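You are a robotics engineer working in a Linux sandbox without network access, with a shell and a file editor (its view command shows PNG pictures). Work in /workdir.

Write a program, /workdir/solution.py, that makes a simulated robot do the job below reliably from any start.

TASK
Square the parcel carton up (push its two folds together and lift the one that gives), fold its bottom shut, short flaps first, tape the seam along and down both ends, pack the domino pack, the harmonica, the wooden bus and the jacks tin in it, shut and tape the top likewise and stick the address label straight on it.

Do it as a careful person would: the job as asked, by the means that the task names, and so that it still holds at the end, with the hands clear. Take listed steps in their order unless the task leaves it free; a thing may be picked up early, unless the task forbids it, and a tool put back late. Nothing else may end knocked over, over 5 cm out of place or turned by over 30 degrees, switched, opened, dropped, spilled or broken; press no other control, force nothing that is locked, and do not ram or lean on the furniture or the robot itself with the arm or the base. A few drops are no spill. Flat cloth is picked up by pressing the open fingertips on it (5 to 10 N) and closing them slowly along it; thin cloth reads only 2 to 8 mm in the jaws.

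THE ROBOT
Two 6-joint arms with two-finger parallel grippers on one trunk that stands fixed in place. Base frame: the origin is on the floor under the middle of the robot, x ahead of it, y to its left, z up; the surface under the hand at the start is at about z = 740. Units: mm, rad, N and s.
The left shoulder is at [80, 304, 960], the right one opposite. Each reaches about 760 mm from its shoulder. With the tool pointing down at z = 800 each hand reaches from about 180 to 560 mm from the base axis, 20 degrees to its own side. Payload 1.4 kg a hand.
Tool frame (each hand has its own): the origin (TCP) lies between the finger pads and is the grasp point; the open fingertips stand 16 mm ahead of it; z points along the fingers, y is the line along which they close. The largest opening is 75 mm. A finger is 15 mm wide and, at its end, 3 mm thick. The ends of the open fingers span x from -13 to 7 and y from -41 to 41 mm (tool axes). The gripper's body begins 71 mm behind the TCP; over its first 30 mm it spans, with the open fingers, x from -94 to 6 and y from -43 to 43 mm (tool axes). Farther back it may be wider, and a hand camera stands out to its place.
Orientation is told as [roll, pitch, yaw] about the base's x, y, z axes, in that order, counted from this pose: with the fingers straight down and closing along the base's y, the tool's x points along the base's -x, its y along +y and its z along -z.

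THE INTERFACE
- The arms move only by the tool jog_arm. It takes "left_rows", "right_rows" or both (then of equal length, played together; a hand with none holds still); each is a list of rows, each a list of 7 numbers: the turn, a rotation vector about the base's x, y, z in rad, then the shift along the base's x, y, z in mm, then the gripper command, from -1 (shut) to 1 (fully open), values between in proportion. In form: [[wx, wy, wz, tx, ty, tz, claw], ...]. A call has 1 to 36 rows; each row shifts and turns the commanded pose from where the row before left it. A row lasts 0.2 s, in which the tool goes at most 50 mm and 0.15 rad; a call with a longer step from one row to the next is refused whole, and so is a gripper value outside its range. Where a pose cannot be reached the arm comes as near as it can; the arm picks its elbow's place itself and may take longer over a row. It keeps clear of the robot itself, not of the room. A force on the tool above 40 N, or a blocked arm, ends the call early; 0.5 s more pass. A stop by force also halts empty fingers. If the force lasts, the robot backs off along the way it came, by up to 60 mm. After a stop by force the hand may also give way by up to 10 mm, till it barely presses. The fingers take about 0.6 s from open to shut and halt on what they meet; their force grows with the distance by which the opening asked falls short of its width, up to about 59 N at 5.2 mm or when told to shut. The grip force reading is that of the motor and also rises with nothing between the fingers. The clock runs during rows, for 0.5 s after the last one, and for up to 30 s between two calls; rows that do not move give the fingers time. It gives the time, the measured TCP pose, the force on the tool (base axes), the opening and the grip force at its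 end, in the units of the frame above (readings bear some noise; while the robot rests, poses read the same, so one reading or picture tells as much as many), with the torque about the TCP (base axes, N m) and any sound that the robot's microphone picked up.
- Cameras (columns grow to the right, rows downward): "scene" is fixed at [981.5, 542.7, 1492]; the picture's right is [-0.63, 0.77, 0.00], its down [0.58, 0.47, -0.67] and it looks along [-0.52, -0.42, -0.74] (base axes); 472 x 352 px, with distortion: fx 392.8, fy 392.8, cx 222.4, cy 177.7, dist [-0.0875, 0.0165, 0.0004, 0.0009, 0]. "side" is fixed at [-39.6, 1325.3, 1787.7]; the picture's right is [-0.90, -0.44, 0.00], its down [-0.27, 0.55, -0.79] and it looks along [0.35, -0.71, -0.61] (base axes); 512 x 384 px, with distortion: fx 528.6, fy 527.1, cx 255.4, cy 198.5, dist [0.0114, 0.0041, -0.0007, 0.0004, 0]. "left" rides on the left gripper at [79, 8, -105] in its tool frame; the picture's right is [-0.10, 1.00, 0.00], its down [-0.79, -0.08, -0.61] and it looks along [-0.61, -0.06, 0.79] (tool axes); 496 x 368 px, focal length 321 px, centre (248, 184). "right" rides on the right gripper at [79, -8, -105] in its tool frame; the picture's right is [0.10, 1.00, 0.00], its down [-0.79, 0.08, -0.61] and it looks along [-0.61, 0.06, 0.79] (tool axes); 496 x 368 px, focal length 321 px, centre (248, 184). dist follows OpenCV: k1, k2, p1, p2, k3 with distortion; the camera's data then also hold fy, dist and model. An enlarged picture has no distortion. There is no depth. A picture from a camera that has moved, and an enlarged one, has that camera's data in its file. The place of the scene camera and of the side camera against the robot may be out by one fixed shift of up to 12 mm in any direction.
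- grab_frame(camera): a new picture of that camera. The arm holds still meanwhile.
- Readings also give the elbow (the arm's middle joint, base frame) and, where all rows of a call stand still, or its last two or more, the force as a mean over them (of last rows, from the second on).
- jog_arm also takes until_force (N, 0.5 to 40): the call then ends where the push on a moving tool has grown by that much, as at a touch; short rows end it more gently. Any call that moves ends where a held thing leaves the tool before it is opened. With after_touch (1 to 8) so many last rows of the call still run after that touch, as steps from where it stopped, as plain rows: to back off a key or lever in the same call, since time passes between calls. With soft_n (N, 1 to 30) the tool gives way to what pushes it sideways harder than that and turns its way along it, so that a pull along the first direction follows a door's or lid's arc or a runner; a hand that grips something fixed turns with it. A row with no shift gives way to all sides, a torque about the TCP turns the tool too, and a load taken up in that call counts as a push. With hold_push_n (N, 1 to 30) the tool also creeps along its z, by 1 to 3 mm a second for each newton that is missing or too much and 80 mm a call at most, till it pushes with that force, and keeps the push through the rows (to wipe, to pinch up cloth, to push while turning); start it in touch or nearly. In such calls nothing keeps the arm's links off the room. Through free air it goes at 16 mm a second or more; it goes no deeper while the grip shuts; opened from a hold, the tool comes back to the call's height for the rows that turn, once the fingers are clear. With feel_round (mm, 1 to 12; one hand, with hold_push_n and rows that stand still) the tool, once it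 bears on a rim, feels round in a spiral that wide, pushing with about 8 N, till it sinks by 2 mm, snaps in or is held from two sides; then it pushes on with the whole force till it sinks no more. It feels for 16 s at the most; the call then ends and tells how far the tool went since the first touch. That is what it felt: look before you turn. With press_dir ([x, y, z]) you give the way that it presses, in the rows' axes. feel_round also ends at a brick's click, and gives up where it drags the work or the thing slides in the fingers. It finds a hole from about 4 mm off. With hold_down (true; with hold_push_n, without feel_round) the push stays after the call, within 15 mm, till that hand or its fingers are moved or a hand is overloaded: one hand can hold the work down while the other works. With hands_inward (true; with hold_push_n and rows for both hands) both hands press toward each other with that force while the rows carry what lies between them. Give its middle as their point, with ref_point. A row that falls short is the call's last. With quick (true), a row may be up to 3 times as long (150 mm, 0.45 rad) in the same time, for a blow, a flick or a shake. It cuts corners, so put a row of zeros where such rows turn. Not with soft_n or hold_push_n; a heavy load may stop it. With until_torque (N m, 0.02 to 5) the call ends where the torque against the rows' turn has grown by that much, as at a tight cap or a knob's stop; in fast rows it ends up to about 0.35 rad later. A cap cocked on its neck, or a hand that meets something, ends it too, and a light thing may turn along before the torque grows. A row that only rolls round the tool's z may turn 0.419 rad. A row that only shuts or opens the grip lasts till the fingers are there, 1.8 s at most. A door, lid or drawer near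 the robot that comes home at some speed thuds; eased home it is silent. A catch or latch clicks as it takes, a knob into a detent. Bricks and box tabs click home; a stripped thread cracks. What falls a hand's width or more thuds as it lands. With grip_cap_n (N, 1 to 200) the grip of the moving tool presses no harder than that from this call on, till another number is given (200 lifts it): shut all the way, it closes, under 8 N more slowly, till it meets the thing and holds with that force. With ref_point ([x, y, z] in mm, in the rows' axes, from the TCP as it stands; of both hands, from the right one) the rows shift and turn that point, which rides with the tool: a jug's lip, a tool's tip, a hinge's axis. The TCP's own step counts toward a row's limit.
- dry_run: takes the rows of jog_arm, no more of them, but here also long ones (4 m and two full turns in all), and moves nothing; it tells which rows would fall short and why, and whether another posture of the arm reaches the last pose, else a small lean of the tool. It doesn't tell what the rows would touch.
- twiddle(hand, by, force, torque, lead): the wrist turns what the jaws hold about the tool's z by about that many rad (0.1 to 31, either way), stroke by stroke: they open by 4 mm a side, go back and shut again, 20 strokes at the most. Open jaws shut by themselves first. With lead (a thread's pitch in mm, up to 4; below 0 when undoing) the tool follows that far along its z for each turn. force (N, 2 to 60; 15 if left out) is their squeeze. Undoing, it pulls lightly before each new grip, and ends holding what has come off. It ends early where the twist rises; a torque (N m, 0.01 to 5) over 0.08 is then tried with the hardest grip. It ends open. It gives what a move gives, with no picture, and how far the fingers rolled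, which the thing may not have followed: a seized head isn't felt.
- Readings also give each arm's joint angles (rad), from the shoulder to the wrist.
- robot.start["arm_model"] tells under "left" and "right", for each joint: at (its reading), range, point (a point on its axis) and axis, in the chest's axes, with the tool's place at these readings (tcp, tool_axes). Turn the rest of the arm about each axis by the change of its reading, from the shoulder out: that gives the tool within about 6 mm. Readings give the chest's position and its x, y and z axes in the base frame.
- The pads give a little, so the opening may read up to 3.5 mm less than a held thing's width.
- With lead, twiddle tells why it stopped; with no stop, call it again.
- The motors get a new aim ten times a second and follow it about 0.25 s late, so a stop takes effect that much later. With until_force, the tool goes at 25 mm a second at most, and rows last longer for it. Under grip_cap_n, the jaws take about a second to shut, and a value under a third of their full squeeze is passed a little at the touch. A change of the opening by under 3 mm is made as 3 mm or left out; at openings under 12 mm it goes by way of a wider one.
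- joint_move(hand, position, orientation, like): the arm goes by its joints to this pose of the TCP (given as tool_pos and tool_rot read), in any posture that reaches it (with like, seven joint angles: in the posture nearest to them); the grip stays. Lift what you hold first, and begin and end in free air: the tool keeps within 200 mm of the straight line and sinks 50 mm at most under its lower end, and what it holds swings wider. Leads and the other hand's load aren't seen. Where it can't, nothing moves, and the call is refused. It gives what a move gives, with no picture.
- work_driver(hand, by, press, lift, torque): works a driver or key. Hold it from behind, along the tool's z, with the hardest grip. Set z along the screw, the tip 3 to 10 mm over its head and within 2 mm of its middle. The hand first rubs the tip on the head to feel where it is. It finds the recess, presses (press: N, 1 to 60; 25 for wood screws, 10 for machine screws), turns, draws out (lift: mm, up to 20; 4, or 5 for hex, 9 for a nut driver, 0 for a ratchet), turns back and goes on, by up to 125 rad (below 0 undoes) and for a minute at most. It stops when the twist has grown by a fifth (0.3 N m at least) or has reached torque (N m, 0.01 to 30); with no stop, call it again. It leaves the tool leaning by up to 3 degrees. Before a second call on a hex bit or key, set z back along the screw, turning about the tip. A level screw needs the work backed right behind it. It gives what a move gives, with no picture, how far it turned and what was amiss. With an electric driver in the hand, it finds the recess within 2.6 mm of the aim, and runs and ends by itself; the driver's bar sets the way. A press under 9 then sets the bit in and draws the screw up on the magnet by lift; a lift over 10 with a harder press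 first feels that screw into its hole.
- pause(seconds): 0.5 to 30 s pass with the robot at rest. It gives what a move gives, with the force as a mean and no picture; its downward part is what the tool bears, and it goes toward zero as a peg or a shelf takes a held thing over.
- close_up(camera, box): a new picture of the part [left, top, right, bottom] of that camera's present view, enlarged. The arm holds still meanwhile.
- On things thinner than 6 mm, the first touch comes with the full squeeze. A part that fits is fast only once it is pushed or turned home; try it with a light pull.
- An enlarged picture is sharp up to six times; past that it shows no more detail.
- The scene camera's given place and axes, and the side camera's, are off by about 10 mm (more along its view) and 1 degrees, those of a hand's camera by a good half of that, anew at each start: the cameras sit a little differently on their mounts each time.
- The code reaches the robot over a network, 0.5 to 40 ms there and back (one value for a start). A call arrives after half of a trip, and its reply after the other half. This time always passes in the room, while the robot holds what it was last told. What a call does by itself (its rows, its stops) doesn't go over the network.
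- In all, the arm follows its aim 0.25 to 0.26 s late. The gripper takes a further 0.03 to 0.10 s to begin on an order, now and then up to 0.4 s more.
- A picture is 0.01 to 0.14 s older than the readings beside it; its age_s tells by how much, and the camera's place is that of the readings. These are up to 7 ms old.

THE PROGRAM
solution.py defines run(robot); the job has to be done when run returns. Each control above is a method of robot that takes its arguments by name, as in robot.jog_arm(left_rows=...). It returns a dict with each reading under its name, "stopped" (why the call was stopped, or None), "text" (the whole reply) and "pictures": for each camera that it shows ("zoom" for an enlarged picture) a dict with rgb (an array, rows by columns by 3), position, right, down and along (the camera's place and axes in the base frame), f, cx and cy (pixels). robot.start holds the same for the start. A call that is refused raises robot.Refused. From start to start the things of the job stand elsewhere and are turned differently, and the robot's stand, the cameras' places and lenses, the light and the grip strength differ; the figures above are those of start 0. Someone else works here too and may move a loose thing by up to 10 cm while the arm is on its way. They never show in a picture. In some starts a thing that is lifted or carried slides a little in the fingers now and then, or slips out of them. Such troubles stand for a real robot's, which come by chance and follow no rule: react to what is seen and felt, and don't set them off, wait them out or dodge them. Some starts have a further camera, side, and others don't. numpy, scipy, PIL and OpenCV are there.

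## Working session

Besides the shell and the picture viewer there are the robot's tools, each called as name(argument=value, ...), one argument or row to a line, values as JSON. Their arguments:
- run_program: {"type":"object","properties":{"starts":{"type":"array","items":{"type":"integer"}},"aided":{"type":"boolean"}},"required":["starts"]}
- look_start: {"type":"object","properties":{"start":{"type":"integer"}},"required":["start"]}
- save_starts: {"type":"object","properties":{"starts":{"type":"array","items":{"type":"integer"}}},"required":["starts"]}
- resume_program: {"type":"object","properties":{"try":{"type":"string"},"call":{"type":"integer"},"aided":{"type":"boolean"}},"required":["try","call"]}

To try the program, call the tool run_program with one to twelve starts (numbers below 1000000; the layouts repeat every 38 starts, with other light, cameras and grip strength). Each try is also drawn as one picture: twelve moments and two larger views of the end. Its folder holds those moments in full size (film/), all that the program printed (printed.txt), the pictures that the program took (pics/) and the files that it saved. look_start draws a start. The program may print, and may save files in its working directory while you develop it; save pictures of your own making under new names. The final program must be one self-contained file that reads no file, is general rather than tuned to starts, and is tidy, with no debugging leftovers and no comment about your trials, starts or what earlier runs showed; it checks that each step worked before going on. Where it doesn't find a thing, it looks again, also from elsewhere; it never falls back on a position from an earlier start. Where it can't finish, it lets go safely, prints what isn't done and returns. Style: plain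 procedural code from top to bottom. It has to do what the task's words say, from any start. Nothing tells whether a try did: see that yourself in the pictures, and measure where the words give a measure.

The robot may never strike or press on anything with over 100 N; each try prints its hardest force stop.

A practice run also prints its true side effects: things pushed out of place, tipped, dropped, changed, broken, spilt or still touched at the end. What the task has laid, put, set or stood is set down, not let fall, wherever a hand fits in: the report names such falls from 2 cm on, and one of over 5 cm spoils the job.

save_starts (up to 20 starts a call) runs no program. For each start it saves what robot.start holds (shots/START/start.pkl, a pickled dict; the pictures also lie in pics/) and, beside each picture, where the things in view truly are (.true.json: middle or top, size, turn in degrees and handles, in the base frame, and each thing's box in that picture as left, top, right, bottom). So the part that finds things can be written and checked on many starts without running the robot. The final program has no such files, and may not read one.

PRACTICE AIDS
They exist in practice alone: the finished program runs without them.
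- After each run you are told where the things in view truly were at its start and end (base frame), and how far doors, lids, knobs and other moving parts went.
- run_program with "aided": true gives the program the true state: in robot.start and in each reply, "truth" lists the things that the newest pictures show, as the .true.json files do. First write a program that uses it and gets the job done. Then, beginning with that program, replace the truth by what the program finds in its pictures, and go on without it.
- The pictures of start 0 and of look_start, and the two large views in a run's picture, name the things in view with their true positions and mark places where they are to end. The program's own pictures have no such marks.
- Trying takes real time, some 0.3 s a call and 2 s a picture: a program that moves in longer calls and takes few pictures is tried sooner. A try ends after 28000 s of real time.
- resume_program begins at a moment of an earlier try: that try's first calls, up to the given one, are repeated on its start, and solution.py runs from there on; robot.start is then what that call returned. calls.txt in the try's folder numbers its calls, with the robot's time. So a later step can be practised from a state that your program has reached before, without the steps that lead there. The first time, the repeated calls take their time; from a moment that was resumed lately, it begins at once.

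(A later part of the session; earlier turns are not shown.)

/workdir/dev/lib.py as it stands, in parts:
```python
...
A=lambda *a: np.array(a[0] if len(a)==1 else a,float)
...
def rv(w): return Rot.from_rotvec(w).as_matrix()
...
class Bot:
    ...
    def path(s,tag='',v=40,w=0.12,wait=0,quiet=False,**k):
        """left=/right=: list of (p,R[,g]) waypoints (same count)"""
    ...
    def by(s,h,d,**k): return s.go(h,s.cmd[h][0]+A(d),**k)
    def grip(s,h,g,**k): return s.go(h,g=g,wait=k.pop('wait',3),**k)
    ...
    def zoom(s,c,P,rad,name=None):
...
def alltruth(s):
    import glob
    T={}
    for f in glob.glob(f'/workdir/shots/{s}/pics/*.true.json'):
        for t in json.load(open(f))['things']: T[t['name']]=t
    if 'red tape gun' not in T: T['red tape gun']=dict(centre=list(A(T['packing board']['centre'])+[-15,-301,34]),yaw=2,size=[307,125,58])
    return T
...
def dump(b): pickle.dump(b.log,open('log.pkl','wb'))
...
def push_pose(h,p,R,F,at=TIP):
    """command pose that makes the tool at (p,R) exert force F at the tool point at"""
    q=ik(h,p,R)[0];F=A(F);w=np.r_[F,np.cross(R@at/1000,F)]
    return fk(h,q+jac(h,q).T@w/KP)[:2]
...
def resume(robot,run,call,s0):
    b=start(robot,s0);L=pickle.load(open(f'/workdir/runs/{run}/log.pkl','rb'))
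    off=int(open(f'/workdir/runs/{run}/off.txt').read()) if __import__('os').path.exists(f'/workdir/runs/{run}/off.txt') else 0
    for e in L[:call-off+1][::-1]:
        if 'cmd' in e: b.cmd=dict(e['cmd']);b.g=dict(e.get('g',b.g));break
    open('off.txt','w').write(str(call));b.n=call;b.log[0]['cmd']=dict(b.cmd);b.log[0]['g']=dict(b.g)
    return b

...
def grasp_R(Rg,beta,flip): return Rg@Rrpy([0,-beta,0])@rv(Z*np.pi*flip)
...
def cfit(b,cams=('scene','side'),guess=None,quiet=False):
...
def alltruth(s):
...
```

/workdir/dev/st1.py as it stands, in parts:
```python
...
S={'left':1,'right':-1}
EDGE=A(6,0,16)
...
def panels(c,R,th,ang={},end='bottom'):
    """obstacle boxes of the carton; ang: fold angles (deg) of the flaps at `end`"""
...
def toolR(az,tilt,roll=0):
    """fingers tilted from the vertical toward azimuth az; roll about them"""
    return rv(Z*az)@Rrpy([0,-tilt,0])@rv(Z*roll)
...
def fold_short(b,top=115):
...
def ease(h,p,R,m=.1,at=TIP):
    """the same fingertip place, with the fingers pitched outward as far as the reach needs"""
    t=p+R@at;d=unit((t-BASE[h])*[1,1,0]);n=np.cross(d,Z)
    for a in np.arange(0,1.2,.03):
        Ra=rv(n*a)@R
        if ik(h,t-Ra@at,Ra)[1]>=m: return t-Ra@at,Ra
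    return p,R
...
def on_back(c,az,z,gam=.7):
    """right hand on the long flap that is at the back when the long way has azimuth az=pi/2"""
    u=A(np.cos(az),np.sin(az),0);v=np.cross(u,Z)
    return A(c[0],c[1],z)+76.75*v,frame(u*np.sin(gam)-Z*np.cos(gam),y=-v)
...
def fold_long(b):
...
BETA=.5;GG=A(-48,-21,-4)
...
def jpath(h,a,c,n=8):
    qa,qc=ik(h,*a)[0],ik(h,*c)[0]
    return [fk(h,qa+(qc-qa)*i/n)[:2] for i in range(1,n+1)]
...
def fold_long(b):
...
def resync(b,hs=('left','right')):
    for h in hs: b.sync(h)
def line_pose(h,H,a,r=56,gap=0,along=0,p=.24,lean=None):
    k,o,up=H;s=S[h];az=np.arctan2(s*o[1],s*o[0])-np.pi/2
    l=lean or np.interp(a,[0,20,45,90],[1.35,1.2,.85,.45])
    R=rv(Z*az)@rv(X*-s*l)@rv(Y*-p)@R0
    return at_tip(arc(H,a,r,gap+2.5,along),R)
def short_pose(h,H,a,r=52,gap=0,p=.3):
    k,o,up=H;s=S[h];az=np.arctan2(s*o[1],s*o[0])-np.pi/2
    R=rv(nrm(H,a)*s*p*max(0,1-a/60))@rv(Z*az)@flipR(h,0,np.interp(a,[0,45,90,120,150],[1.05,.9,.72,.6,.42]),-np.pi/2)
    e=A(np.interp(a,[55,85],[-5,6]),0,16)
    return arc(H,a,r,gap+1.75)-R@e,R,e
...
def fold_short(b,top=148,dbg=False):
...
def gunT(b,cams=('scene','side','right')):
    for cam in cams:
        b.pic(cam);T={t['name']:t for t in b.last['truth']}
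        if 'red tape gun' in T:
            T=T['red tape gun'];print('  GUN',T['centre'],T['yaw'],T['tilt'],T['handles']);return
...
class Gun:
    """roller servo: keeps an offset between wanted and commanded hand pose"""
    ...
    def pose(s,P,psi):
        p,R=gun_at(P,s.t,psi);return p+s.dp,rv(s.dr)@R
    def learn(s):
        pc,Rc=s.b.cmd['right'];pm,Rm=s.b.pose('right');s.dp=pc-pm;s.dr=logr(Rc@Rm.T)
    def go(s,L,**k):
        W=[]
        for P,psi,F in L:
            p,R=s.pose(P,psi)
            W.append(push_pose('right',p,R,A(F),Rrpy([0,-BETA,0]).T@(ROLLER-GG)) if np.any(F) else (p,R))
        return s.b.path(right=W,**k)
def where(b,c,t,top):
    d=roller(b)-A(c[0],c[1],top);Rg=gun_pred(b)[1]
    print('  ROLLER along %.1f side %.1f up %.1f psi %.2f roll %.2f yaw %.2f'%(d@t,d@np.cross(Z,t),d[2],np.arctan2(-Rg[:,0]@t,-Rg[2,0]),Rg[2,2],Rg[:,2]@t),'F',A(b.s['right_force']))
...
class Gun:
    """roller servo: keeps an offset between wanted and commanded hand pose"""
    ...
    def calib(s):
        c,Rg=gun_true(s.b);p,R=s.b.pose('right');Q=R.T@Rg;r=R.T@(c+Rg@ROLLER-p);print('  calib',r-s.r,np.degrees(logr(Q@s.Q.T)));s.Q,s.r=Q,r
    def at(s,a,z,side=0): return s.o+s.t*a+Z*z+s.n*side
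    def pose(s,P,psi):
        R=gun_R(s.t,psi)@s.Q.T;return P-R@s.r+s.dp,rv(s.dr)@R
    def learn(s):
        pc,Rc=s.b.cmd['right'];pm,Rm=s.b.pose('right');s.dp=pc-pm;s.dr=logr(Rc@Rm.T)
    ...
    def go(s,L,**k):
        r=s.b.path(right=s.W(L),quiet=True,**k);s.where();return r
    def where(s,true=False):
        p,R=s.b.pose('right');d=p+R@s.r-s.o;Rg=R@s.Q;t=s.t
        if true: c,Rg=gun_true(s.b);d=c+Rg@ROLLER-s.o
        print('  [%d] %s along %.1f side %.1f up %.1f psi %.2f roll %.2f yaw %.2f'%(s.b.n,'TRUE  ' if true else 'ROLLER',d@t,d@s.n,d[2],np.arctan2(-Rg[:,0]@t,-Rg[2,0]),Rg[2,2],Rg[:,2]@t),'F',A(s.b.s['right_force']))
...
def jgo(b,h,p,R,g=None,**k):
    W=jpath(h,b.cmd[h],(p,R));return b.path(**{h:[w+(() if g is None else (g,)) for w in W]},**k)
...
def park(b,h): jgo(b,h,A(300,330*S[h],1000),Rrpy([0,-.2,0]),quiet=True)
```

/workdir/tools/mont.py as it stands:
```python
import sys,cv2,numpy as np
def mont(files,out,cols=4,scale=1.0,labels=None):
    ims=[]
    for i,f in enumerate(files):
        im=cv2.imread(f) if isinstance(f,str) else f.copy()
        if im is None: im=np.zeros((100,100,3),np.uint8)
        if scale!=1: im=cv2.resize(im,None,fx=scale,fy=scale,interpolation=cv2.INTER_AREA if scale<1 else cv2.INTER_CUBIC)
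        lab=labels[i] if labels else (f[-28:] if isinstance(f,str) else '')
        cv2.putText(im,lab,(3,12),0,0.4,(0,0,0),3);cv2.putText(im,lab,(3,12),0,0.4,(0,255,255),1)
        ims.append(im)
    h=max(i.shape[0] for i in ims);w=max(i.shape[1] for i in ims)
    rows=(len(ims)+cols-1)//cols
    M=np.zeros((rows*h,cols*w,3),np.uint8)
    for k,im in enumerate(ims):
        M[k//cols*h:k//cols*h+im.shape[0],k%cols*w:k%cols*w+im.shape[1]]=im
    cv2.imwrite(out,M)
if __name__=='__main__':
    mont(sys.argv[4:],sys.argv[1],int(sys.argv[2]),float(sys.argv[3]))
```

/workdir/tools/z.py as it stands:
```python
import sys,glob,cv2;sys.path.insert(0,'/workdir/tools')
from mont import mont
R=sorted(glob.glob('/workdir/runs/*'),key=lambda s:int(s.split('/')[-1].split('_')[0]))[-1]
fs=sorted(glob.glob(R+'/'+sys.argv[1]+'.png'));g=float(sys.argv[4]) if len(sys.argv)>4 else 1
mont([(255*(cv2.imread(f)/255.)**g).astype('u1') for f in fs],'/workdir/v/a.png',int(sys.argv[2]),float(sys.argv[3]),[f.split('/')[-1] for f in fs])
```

```bash
cd /workdir; python tools/z.py '[dhwjz]*' 3 .66
```

```text
(no output)
```

View /workdir/v/a.png

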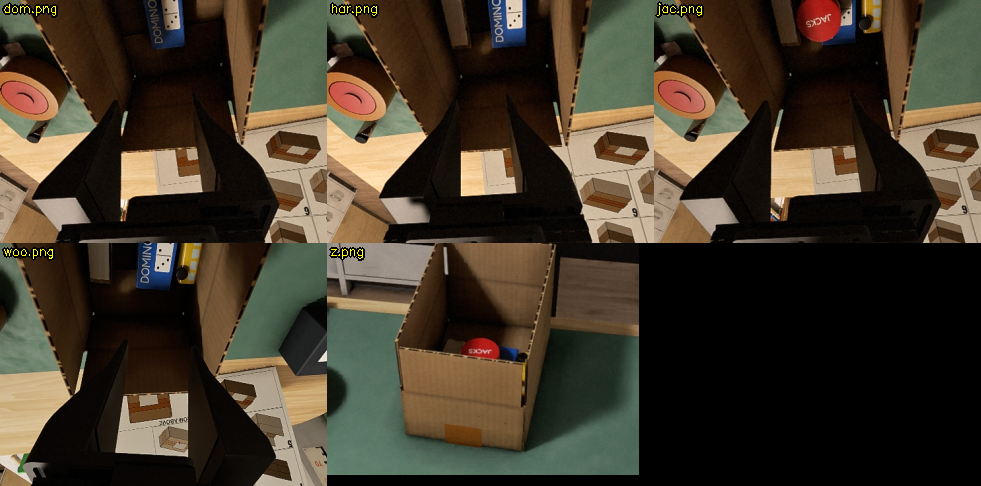

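```bash
cd /workdir
cat >> dev/st1.py <<'E'
def sides(b,names):
    c,R,th=cfit(b);O,H=panels(c,R,np.pi/2,end='top' if R[2,2]>0 else 'bottom');return c,R,{h:max([H[n] for n in names],key=lambda k:S[h]*k[1][1]) for h in S}
def turn(b,to=(420,-65),az1=.12):
    resync(b);c,R,th=cfit(b);az=(np.arctan2(R[1,0],R[0,0])+.8)%np.pi-.8;z=c[2]+45.5+60
    p,Rt=on_back(c,az,z);park(b,'left')
    jgo(b,'right',*ease('right',p-Rt[:,2]*60+Z*15,Rt),.1,quiet=True);b.go('right',p,Rt,quiet=True);b.grip('right',-1,wait=4,grip_cap_n=200)
    b.path(right=[on_back(c[:2]*(1-f)+A(to)*f,az*(1-f)+az1*f,z+1) for f in np.linspace(0,1,6)],v=20,w=.1)
    b.grip('right',.1,quiet=True);p,Rt=b.cmd['right'];b.go('right',p-Rt[:,2]*60-Rt[:,1]*0,quiet=True);cfit(b)
E
cat > solution.py <<'E'
import sys;sys.path.insert(0,'/workdir/dev')
from st1 import *
def run(robot):
    b=resume(robot,'075_start30',293,30)
    turn(b,(420,20),np.pi/2)
    print('CALL',b.n)
    c,R,H=sides(b,('left','right'))
    for h in('right','left'): jgo(b,h,*ease(h,*short_pose(h,H[h],0,gap=45,r=130)[:2]),.3,quiet=True)
    fold_short(b);print('CALL',b.n)
    dump(b)
E
python dev/mock.py 2>&1 | tail
```

```text
  GAP 21 [316.1  10.9 831.6] [422.2 -36.5 820.3]
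  MARGIN right -0.57 [458.6 -25.6 804.1]
  GAP 25 [299.5  13.5 809.6] [458.6 -25.6 804.1]
  MARGIN right -0.51 [476.7 -21.  800.8]
  GAP 36 [290.   14.4 803.9] [476.7 -21.  800.8]
  MARGIN right -0.72 [382.6 -60.7 853.7]
  GAP 12 [314.1   3.  873.2] [382.6 -60.7 853.7]
  MARGIN right -1.04 [369.5 -80.9 902.1]
  GAP 39 [262.9   6.2 938.9] [369.5 -80.9 902.1]
mock ok
```

resume_program(
  try="075_start30",
  call=293,
  aided=true,
)

```text
start 30: the program ran to its end; ended at 411 s after 30 calls; force stops 0; side effects: none; picture: runs/076_start30/film.png
truly, at the start (base frame, mm): parcel carton middle [455.0, 105.0, 751.0], turned -90.0 degrees; domino pack middle [321.0, 433.0, 763.0], turned -67.0 degrees; parcel carton inside top [415.0, 105.0, 827.0], turned -90.0 degrees; harmonica middle [335.0, 315.0, 759.0], turned -93.0 degrees; wooden bus middle [419.0, -409.0, 764.0], turned 57.0 degrees; jacks tin middle [406.0, 328.0, 763.0], turned -79.0 degrees; address label middle [523.0, 340.0, 824.0], turned -90.0 degrees; parcel carton back bottom flap middle [371.0, -45.0, 760.0], turned to 0.0 degrees (shut 90.0, open 0.0); parcel carton right bottom flap middle [375.0, -80.0, 753.0], turned to -0.0 degrees (shut 90.0, open 0.0); parcel carton front bottom flap middle [371.0, 105.0, 751.0], turned to 0.0 degrees (shut 90.0, open 0.0); parcel carton back wall middle [455.0, -45.0, 760.0], turned to 178.0 degrees (shut 90.0, open 0.0); parcel carton left bottom flap middle [375.0, 140.0, 757.0], turned to 0.0 degrees (shut 90.0, open 0.0); parcel carton right wall middle [455.0, -80.0, 753.0], turned to 2.0 degrees (shut 90.0, open 0.0); packing board middle [455.0, 30.0, 744.0], turned -90.0 degrees; parcel carton left wall middle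 [455.0, 140.0, 757.0], turned to 2.0 degrees (shut 90.0, open 0.0); parcel carton back top flap middle [539.0, -45.0, 760.0], turned to 0.0 degrees (shut 90.0, open 0.0)
truly, at the end (base frame, mm): parcel carton middle [351.0, 32.0, 796.0], turned 88.0 degrees; domino pack middle [408.0, 36.0, 770.0], turned -95.0 degrees; harmonica middle [475.0, 28.0, 766.0], turned -97.0 degrees; wooden bus middle [368.0, 34.0, 771.0], turned 88.0 degrees; jacks tin middle [428.0, 33.0, 798.0], turned 6.0 degrees; address label middle [523.0, 340.0, 824.0], turned -90.0 degrees; parcel carton right top flap middle [431.0, 104.0, 836.0], turned to 92.5 degrees (shut 90.0, open 0.0); parcel carton left top flap middle [424.0, -43.0, 839.0], turned to 88.2 degrees (shut 90.0, open 0.0); parcel carton right wall middle [432.0, 142.0, 796.0], turned to 88.7 degrees (shut 90.0, open 0.0); parcel carton left wall middle [423.0, -81.0, 796.0], turned to 88.7 degrees (shut 90.0, open 0.0); parcel carton back top flap middle [503.0, 29.0, 880.0], turned to 1.4 degrees (shut 90.0, open 0.0); parcel carton front top flap middle [351.0, 32.0, 880.0], turned to 0.6 degrees (shut 90.0, open 0.0); parcel carton back wall middle [504.0, 29.0, 796.0], turned to 91.3 degrees (shut 90.0, open 0.0); parcel carton left bottom flap middle [424.0, -43.0, 755.0], turned to 89.8 degrees (shut 90.0, open 0.0); parcel carton back bottom flap middle [466.0, 30.0, 751.0], turned to 90.2 degrees (shut 90.0, open 0.0); packing board middle [455.0, 30.0, 744.0], turned -90.0 degrees
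truly, parts that move: parcel carton back bottom flap turns from 90 (shut) to 0 (open) degrees: 0 at the start, 0 to 90.2 on the way, 90.2 at the end; parcel carton right bottom flap turns from 90 (shut) to 0 (open) degrees: -0 at the start, -0 to 90.3 on the way, 89.8 at the end; parcel carton front bottom flap turns from 90 (shut) to 0 (open) degrees: 0 at the start, 0 to 90.3 on the way, 90.2 at the end; parcel carton back wall turns from 90 (shut) to 0 (open) degrees: 178 at the start, 91.3 to 178 on the way, 91.3 at the end; parcel carton left bottom flap turns from 90 (shut) to 0 (open) degrees: 0 at the start, 0 to 90.8 on the way, 89.8 at the end; parcel carton right wall turns from 90 (shut) to 0 (open) degrees: 2 at the start, 2 to 88.7 on the way, 88.7 at the end; parcel carton left wall turns from 90 (shut) to 0 (open) degrees: 2 at the start, 2 to 88.7 on the way, 88.7 at the end; parcel carton back top flap turns from 90 (shut) to 0 (open) degrees: 0 at the start, -1.5 to 1.6 on the way, 1.4 at the end
  CARTON [395.5  -2.5 796.5] u [-100.    7.   -0.] w [ -0.   0. 100.] th 88.7 e1 Kb=90 Kt=-0 fb=90 ft=1 lt=0 rt=0
[299] t=376.9      r [389.9 -81.6 902.2] err [-0.4 -2.5  0.2] [-0.9 -0.1  0. ] F [-1.5 -1.2  1.4] w 2.6 53.8
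[300] t=381.7      r [501.4  21.8 906.4] err [4.6 1.8 3.4] [ 1.2 -0.6 -0.6] F [-2.3 -1.6 -1.7] w 2.6 54.5
  CARTON [427.5  30.5 796.4] u [  -4. -100.   -0.] w [ -0.  -0. 100.] th 88.7 e1 Kb=90 Kt=2 ft=1 lb=90 lt=0 rt=0
CALL 304
  CARTON [427.5  30.5 796.4] u [  -4. -100.   -0.] w [ -0.  -0. 100.] th 88.7 e1 Kb=90 Kt=2 ft=1 lb=90 lt=0 rt=0
  CARTON [427.5  30.5 796.3] u [  -4. -100.    0.] w [ -0.   0. 100.] th 88.7 e1 Kt=2 ft=1 lb=90 lt=0 rb=90 rt=0
  CARTON [427.5  30.2 796.3] u [  -4. -100.    0.] w [ -0.   0. 100.] th 88.7 e1 Kb=90 Kt=1 ft=1 lb=90 lt=148 rb=90 rt=155
  CARTON [427.5  30.5 796.3] u [  -4. -100.    0.] w [ -0.   0. 100.] th 88.7 e1 Kb=90 Kt=1 ft=1 lb=90 lt=88 rb=90 rt=92
CALL 323
```

```bash
cd /workdir
cat runs/062_start30/solution.py; cat >> dev/st1.py <<'E'
def heard(r): return [l[7:] for l in r['text'].split('\n') if 'heard' in l]
def tape(b,s0=30):
    resync(b);c,R,th=cfit(b);t=-R[:,0]*np.sign(R[0,0]);top=c[2]+47.3;az=np.arctan2(-t[1],-t[0])
    G=Gun(b,c,t,top)
    def L(a,side,d,F,z=0):
        R=toolR(az-d,.75);return push_pose('left',G.at(a,z,side)-R@EDGE,R,[0,0,-F],EDGE)
    jgo(b,'left',*L(72,0,.6,0,90),1,quiet=True);b.path(left=[L(72,0,.6,0)],v=15,quiet=True);b.path(left=[L(72,0,.6,16)],v=5,wait=2);cfit(b)
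    T=alltruth(s0)['red tape gun'];cg,Rg=A(T['centre']),rv(Z*np.radians(T['yaw']));R=grasp_R(Rg,BETA,0);p=cg+Rg@GG
    jgo(b,'right',p+Z*150,R,.4,quiet=True);b.path(right=[(p+Z*60,R),(p,R)],quiet=True);b.grip('right',-1,wait=5,quiet=True);b.by('right',[0,0,80],v=20,quiet=True);home=(p,R)
    jgo(b,'right',*G.pose(G.at(-150,40),.35),quiet=True)
    for z in(20,-42,-42):
        G.calib();G.learn();G.go([(-140,z,.25,0,0)])
    G.where(1);G.learn()
    print(heard(G.go([(-125,-42,.25,6,0)],v=4,wait=3)))
    print(heard(G.go([(-125,-20,.3,6,0),(-125,0,.38,6,0),(-121,8,.5,4,-4),(-112,11.5,.6,0,-7),(-75,11.5,.65,0,-7)],v=5)));cfit(b)
    b.path(left=[L(72,0,.6,0,5),L(72,0,.6,0,22)],v=10,quiet=True)
    b.path(left=[L(60,-50,.9,0,25)+(-1,),L(30,-56,1.2,0,25),L(-20,-56,1.4,0,25),L(-20,-56,1.4,0,0)],v=20,quiet=True)
    b.path(left=[L(-20,-56,1.4,16)],v=5,wait=1,quiet=True)
    for W in([(-30,11.5,.65,0,-7),(50,11.5,.7,0,-7),(100,11.5,.9,0,-5)],[(112,11.5,.9,1,-3),(124,5,.92,1,0),(125,-12,.92,-2,-1),(125,-30,.92,-4,-1),(125,-44,.92,-4,-1)],[(125,-44,.62,-4,-1)],[(125,-44,.7,0,0),(150,-35,.8,0,0),(140,50,.8,0,0)]):
        print(heard(G.go(W,v=7,w=.06,wait=1)))
    p,R=b.pose('left');b.path(left=[(p+Z*10,R),(p+Z*50,R)],quiet=True);cfit(b)
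    resync(b);park(b,'left');p,R=home
    b.path(right=jpath('right',(b.cmd['right'][0]+Z*40,b.cmd['right'][1]),(p+Z*150,R))+[(p+Z*25,R)],v=40,quiet=True)
    b.by('right',[0,0,-30],v=5,until_force=6,quiet=True)
    b.grip('right',.4,quiet=True);b.by('right',[0,0,150],quiet=True);gunT(b)
E
cat > solution.py <<'E'
import sys;sys.path.insert(0,'/workdir/dev')
from st1 import *
def run(robot):
    b=resume(robot,'076_start30',323,30)
    turn(b,(400,-90),.17)
    print('CALL',b.n)
    c,R,H=sides(b,('front','back'))
    for h in('right','left'): jgo(b,h,*line_pose(h,H[h],0,gap=30,r=130,lean=.9),-1,quiet=True)
    fold_long(b);print('CALL',b.n)
    park(b,'right')
    tape(b);print('CALL',b.n)
    b.zoom('scene',A(400,-90,820),150,'z')
    dump(b)
E
```

```text
import sys;sys.path.insert(0,'/workdir/dev')
from st1 import *
def run(robot):
    b=resume(robot,'060_start30',109,30);resync(b)
    c,R,th=cfit(b);t=-R[:,0]*np.sign(R[0,0]);top=c[2]+47.3
    b.path(right=jpath('right',b.cmd['right'],(A(380,-300,960),R0),6),left=[(b.cmd['left'][0]+[0,0,70],None)]+[(None,None)]*5,quiet=True)
    hold(b,c,t,top,F=16);cfit(b);print(b.n)
    take_gun(b)
    P=A(c[0],c[1],top-42)-t*(125+12);side=np.cross(Z,t)
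    b.by('right',[0,0,180],quiet=True)
    b.path(right=jpath('right',b.cmd['right'],gun_at(P+side*30+Z*85+t*15,t,.7))+[gun_at(P+Z*70,t,.62),gun_at(P+Z*25,t,.45),gun_at(P,t,.25)]);gunT(b);print(roller(b),P);cfit(b)
    b.zoom('side',P,130,'a');b.zoom('scene',P,130,'b');print(b.n)
    dump(b)
```

resume_program(
  try="076_start30",
  call=323,
  aided=true,
)

```text
start 30: the program ran to its end; ended at 547 s after 85 calls; force stops 0; side effects: none; picture: runs/077_start30/film.png
truly, at the start (base frame, mm): parcel carton middle [455.0, 105.0, 751.0], turned -90.0 degrees; domino pack middle [321.0, 433.0, 763.0], turned -67.0 degrees; parcel carton inside top [415.0, 105.0, 827.0], turned -90.0 degrees; harmonica middle [335.0, 315.0, 759.0], turned -93.0 degrees; wooden bus middle [419.0, -409.0, 764.0], turned 57.0 degrees; jacks tin middle [406.0, 328.0, 763.0], turned -79.0 degrees; address label middle [523.0, 340.0, 824.0], turned -90.0 degrees; parcel carton back bottom flap middle [371.0, -45.0, 760.0], turned to 0.0 degrees (shut 90.0, open 0.0); parcel carton right bottom flap middle [375.0, -80.0, 753.0], turned to -0.0 degrees (shut 90.0, open 0.0); parcel carton front bottom flap middle [371.0, 105.0, 751.0], turned to 0.0 degrees (shut 90.0, open 0.0); parcel carton back wall middle [455.0, -45.0, 760.0], turned to 178.0 degrees (shut 90.0, open 0.0); parcel carton left bottom flap middle [375.0, 140.0, 757.0], turned to 0.0 degrees (shut 90.0, open 0.0); parcel carton right wall middle [455.0, -80.0, 753.0], turned to 2.0 degrees (shut 90.0, open 0.0); packing board middle [455.0, 30.0, 744.0], turned -90.0 degrees; parcel carton left wall middle [455.0, 140.0, 757.0], turned to 2.0 degrees (shut 90.0, open 0.0); parcel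 carton back top flap middle [539.0, -45.0, 760.0], turned to 0.0 degrees (shut 90.0, open 0.0)
truly, at the end (base frame, mm): parcel carton middle [437.0, 73.0, 796.0], turned -57.0 degrees; wooden bus middle [423.0, 63.0, 770.0], turned -57.0 degrees; jacks tin middle [372.0, 30.0, 798.0], turned -137.0 degrees; address label middle [523.0, 340.0, 824.0], turned -90.0 degrees; red tape gun middle [445.0, -275.0, 778.0], turned 3.0 degrees; parcel carton right wall middle [436.0, -64.0, 796.0], turned to 88.7 degrees (shut 90.0, open 0.0); parcel carton right top flap middle [414.0, -33.0, 837.0], turned to 92.4 degrees (shut 90.0, open 0.0); parcel carton left top flap middle [334.0, 91.0, 839.0], turned to 88.2 degrees (shut 90.0, open 0.0); parcel carton left wall middle [312.0, 122.0, 796.0], turned to 88.7 degrees (shut 90.0, open 0.0); parcel carton back top flap middle [303.0, -20.0, 879.0], turned to -14.7 degrees (shut 90.0, open 0.0); parcel carton back wall middle [311.0, -14.0, 796.0], turned to 91.3 degrees (shut 90.0, open 0.0); parcel carton front top flap middle [415.0, 58.0, 869.0], turned to 44.2 degrees (shut 90.0, open 0.0); label feeder middle [556.0, 340.0, 786.0], turned -90.0 degrees; parcel carton left bottom flap middle [334.0, 91.0, 754.0], turned to 89.7 degrees (shut 90.0, open 0.0); packing board middle [455.0, 30.0, 744.0], turned -90.0 degrees; parcel carton front bottom flap middle [405.0, 52.0, 751.0], turned to 90.0 degrees (shut 90.0, open 0.0)
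truly, parts that move: parcel carton back bottom flap turns from 90 (shut) to 0 (open) degrees: 0 at the start, 0 to 90.2 on the way, 90 at the end; parcel carton right bottom flap turns from 90 (shut) to 0 (open) degrees: -0 at the start, -0 to -0 on the way, -0 at the end; parcel carton front bottom flap turns from 90 (shut) to 0 (open) degrees: 0 at the start, 0 to 90 on the way, 90 at the end; parcel carton back wall turns from 90 (shut) to 0 (open) degrees: 178 at the start, 91.3 to 178 on the way, 91.3 at the end; parcel carton left bottom flap turns from 90 (shut) to 0 (open) degrees: 0 at the start, 0 to 89.9 on the way, 89.7 at the end; parcel carton right wall turns from 90 (shut) to 0 (open) degrees: 2 at the start, 2 to 88.7 on the way, 88.7 at the end; parcel carton left wall turns from 90 (shut) to 0 (open) degrees: 2 at the start, 2 to 88.7 on the way, 88.7 at the end; parcel carton back top flap turns from 90 (shut) to 0 (open) degrees: 0 at the start, -52.3 to 90.4 on the way, -14.7 at the end
=1 lb=90 lt=88 rt=92
CALL 334
  CARTON [393.  -91.4 796.4] u [-98. -18.  -0.] w [ -0.   0. 100.] th 88.7 e1 Kb=90 Kt=0 ft=1 lb=90 lt=88 rt=92
  CARTON [393.  -91.3 796.4] u [-98. -18.   0.] w [  0.   0. 100.] th 88.7 e1 Kb=90 Kt=0 ft=1 lt=88 rt=92
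  CARTON [397.2 -91.1 796.3] u [-98. -22.  -0.] w [ -0.   0. 100.] th 88.7 e1 Kb=90 Kt=90 ft=1 lb=90 lt=90 rt=92
  CARTON [397.3 -91.1 796.4] u [-98. -22.   0.] w [ -0.   0. 100.] th 88.7 e1 Kb=90 Kt=52 ft=1 lt=88 rt=92
  CARTON [398.5 -92.9 796.3] u [-98. -21.  -0.] w [ -0.   0. 100.] th 88.7 e1 Kb=90 Kt=52 ft=90 lb=90 lt=91 rt=92
  CARTON [398.5 -93.  796.3] u [-98. -21.  -0.] w [ -0.   0. 100.] th 88.7 e1 Kb=90 Kt=52 ft=52 lb=90 lt=88 rt=92
CALL 367
  CARTON [398.5 -93.  796.3] u [-98. -21.  -0.] w [ -0.   0. 100.] th 88.7 e1 Kb=90 Kt=52 ft=52 lb=90 lt=88 rt=92
[373] t=481.7      l [ 318.3 -102.2  854.8] err [ 26.  -33.8  32.9] [-8.1 -8.1  0.8] F [-3.7 -3.8 23.4] w 75.1 0.1
  CARTON [ 406.  -131.9  796.3] u [-98. -19.  -0.] w [ -0.   0. 100.] th 88.7 e1 Kb=90 Kt=52 ft=57 lb=90 lt=88 rt=92
  calib [ 7.5 -4.1 10.9] [-1.   2.2 -0.9]
   UNREACH right [ 528.5  -65.5 1068.6] [0.14, 1.14, 0.24, 1.65, 0.47, 1.4] -0.27
  [382] ROLLER along -134.7 side -2.4 up 16.4 psi 0.23 roll -0.00 yaw 0.01 F [ 0.3  0.1 -4.1]
  calib [ 9.3 14.8 -5.3] [-0.7  0.1 -2.7]
  [384] ROLLER along -146.3 side 1.1 up -34.8 psi 0.28 roll 0.00 yaw -0.02 F [-4.6 -0.6 -3.9]
  calib [ -9.  -19.6   8.1] [ 0.6 -0.   2.7]
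  [386] ROLLER along -138.2 side 0.7 up -44.4 psi 0.24 roll -0.00 yaw 0.00 F [-2.7  0.6 -3.5]
  [387] TRUE   along -139.1 side 0.3 up -43.5 psi 0.23 roll 0.00 yaw -0.01 F [-2.7  0.6 -3.5]
  [388] ROLLER along -113.9 side -1.9 up -46.6 psi 0.21 roll -0.00 yaw 0.00 F [ 8.4  1.3 -4.7]
[]
  [389] ROLLER along -105.4 side 25.4 up 1.1 psi 0.72 roll 0.09 yaw 0.06 F [ 9.8  1.8 -1.3]
[]
  CARTON [ 407.  -130.4  796.5] u [-98. -18.   0.] w [ -0.   0. 100.] th 88.7 e1 Kb=90 Kt=52 ft=59 lt=88 rt=92
  [395] ROLLER along 82.7 side 13.5 up 11.2 psi 0.95 roll 0.05 yaw 0.03 F [ 5.5  1.1 -0.4]
[]
  [396] ROLLER along 81.9 side -2.4 up 1.5 psi 1.15 roll 0.02 yaw -0.04 F [1.7 0.8 1.5]
[]
  [397] ROLLER along 67.8 side -2.3 up -5.5 psi 0.88 roll 0.01 yaw -0.04 F [2.  1.3 0.3]
[]
  [398] ROLLER along 139.0 side -6.3 up 54.2 psi 0.80 roll -0.02 yaw -0.00 F [-1.3 -0.6 -5.5]
[]
  CARTON [358.4   3.5 796.3] u [-44.  90.  -0.] w [  0.   0. 100.] th 88.7 e1 Kb=90 Kt=-15 ft=53 lb=90 lt=88 rt=92
  GUN [445.0, -275.0, 778.0] 3.0 0 [[352.0, -297.0, 778.0]]
CALL 407
```

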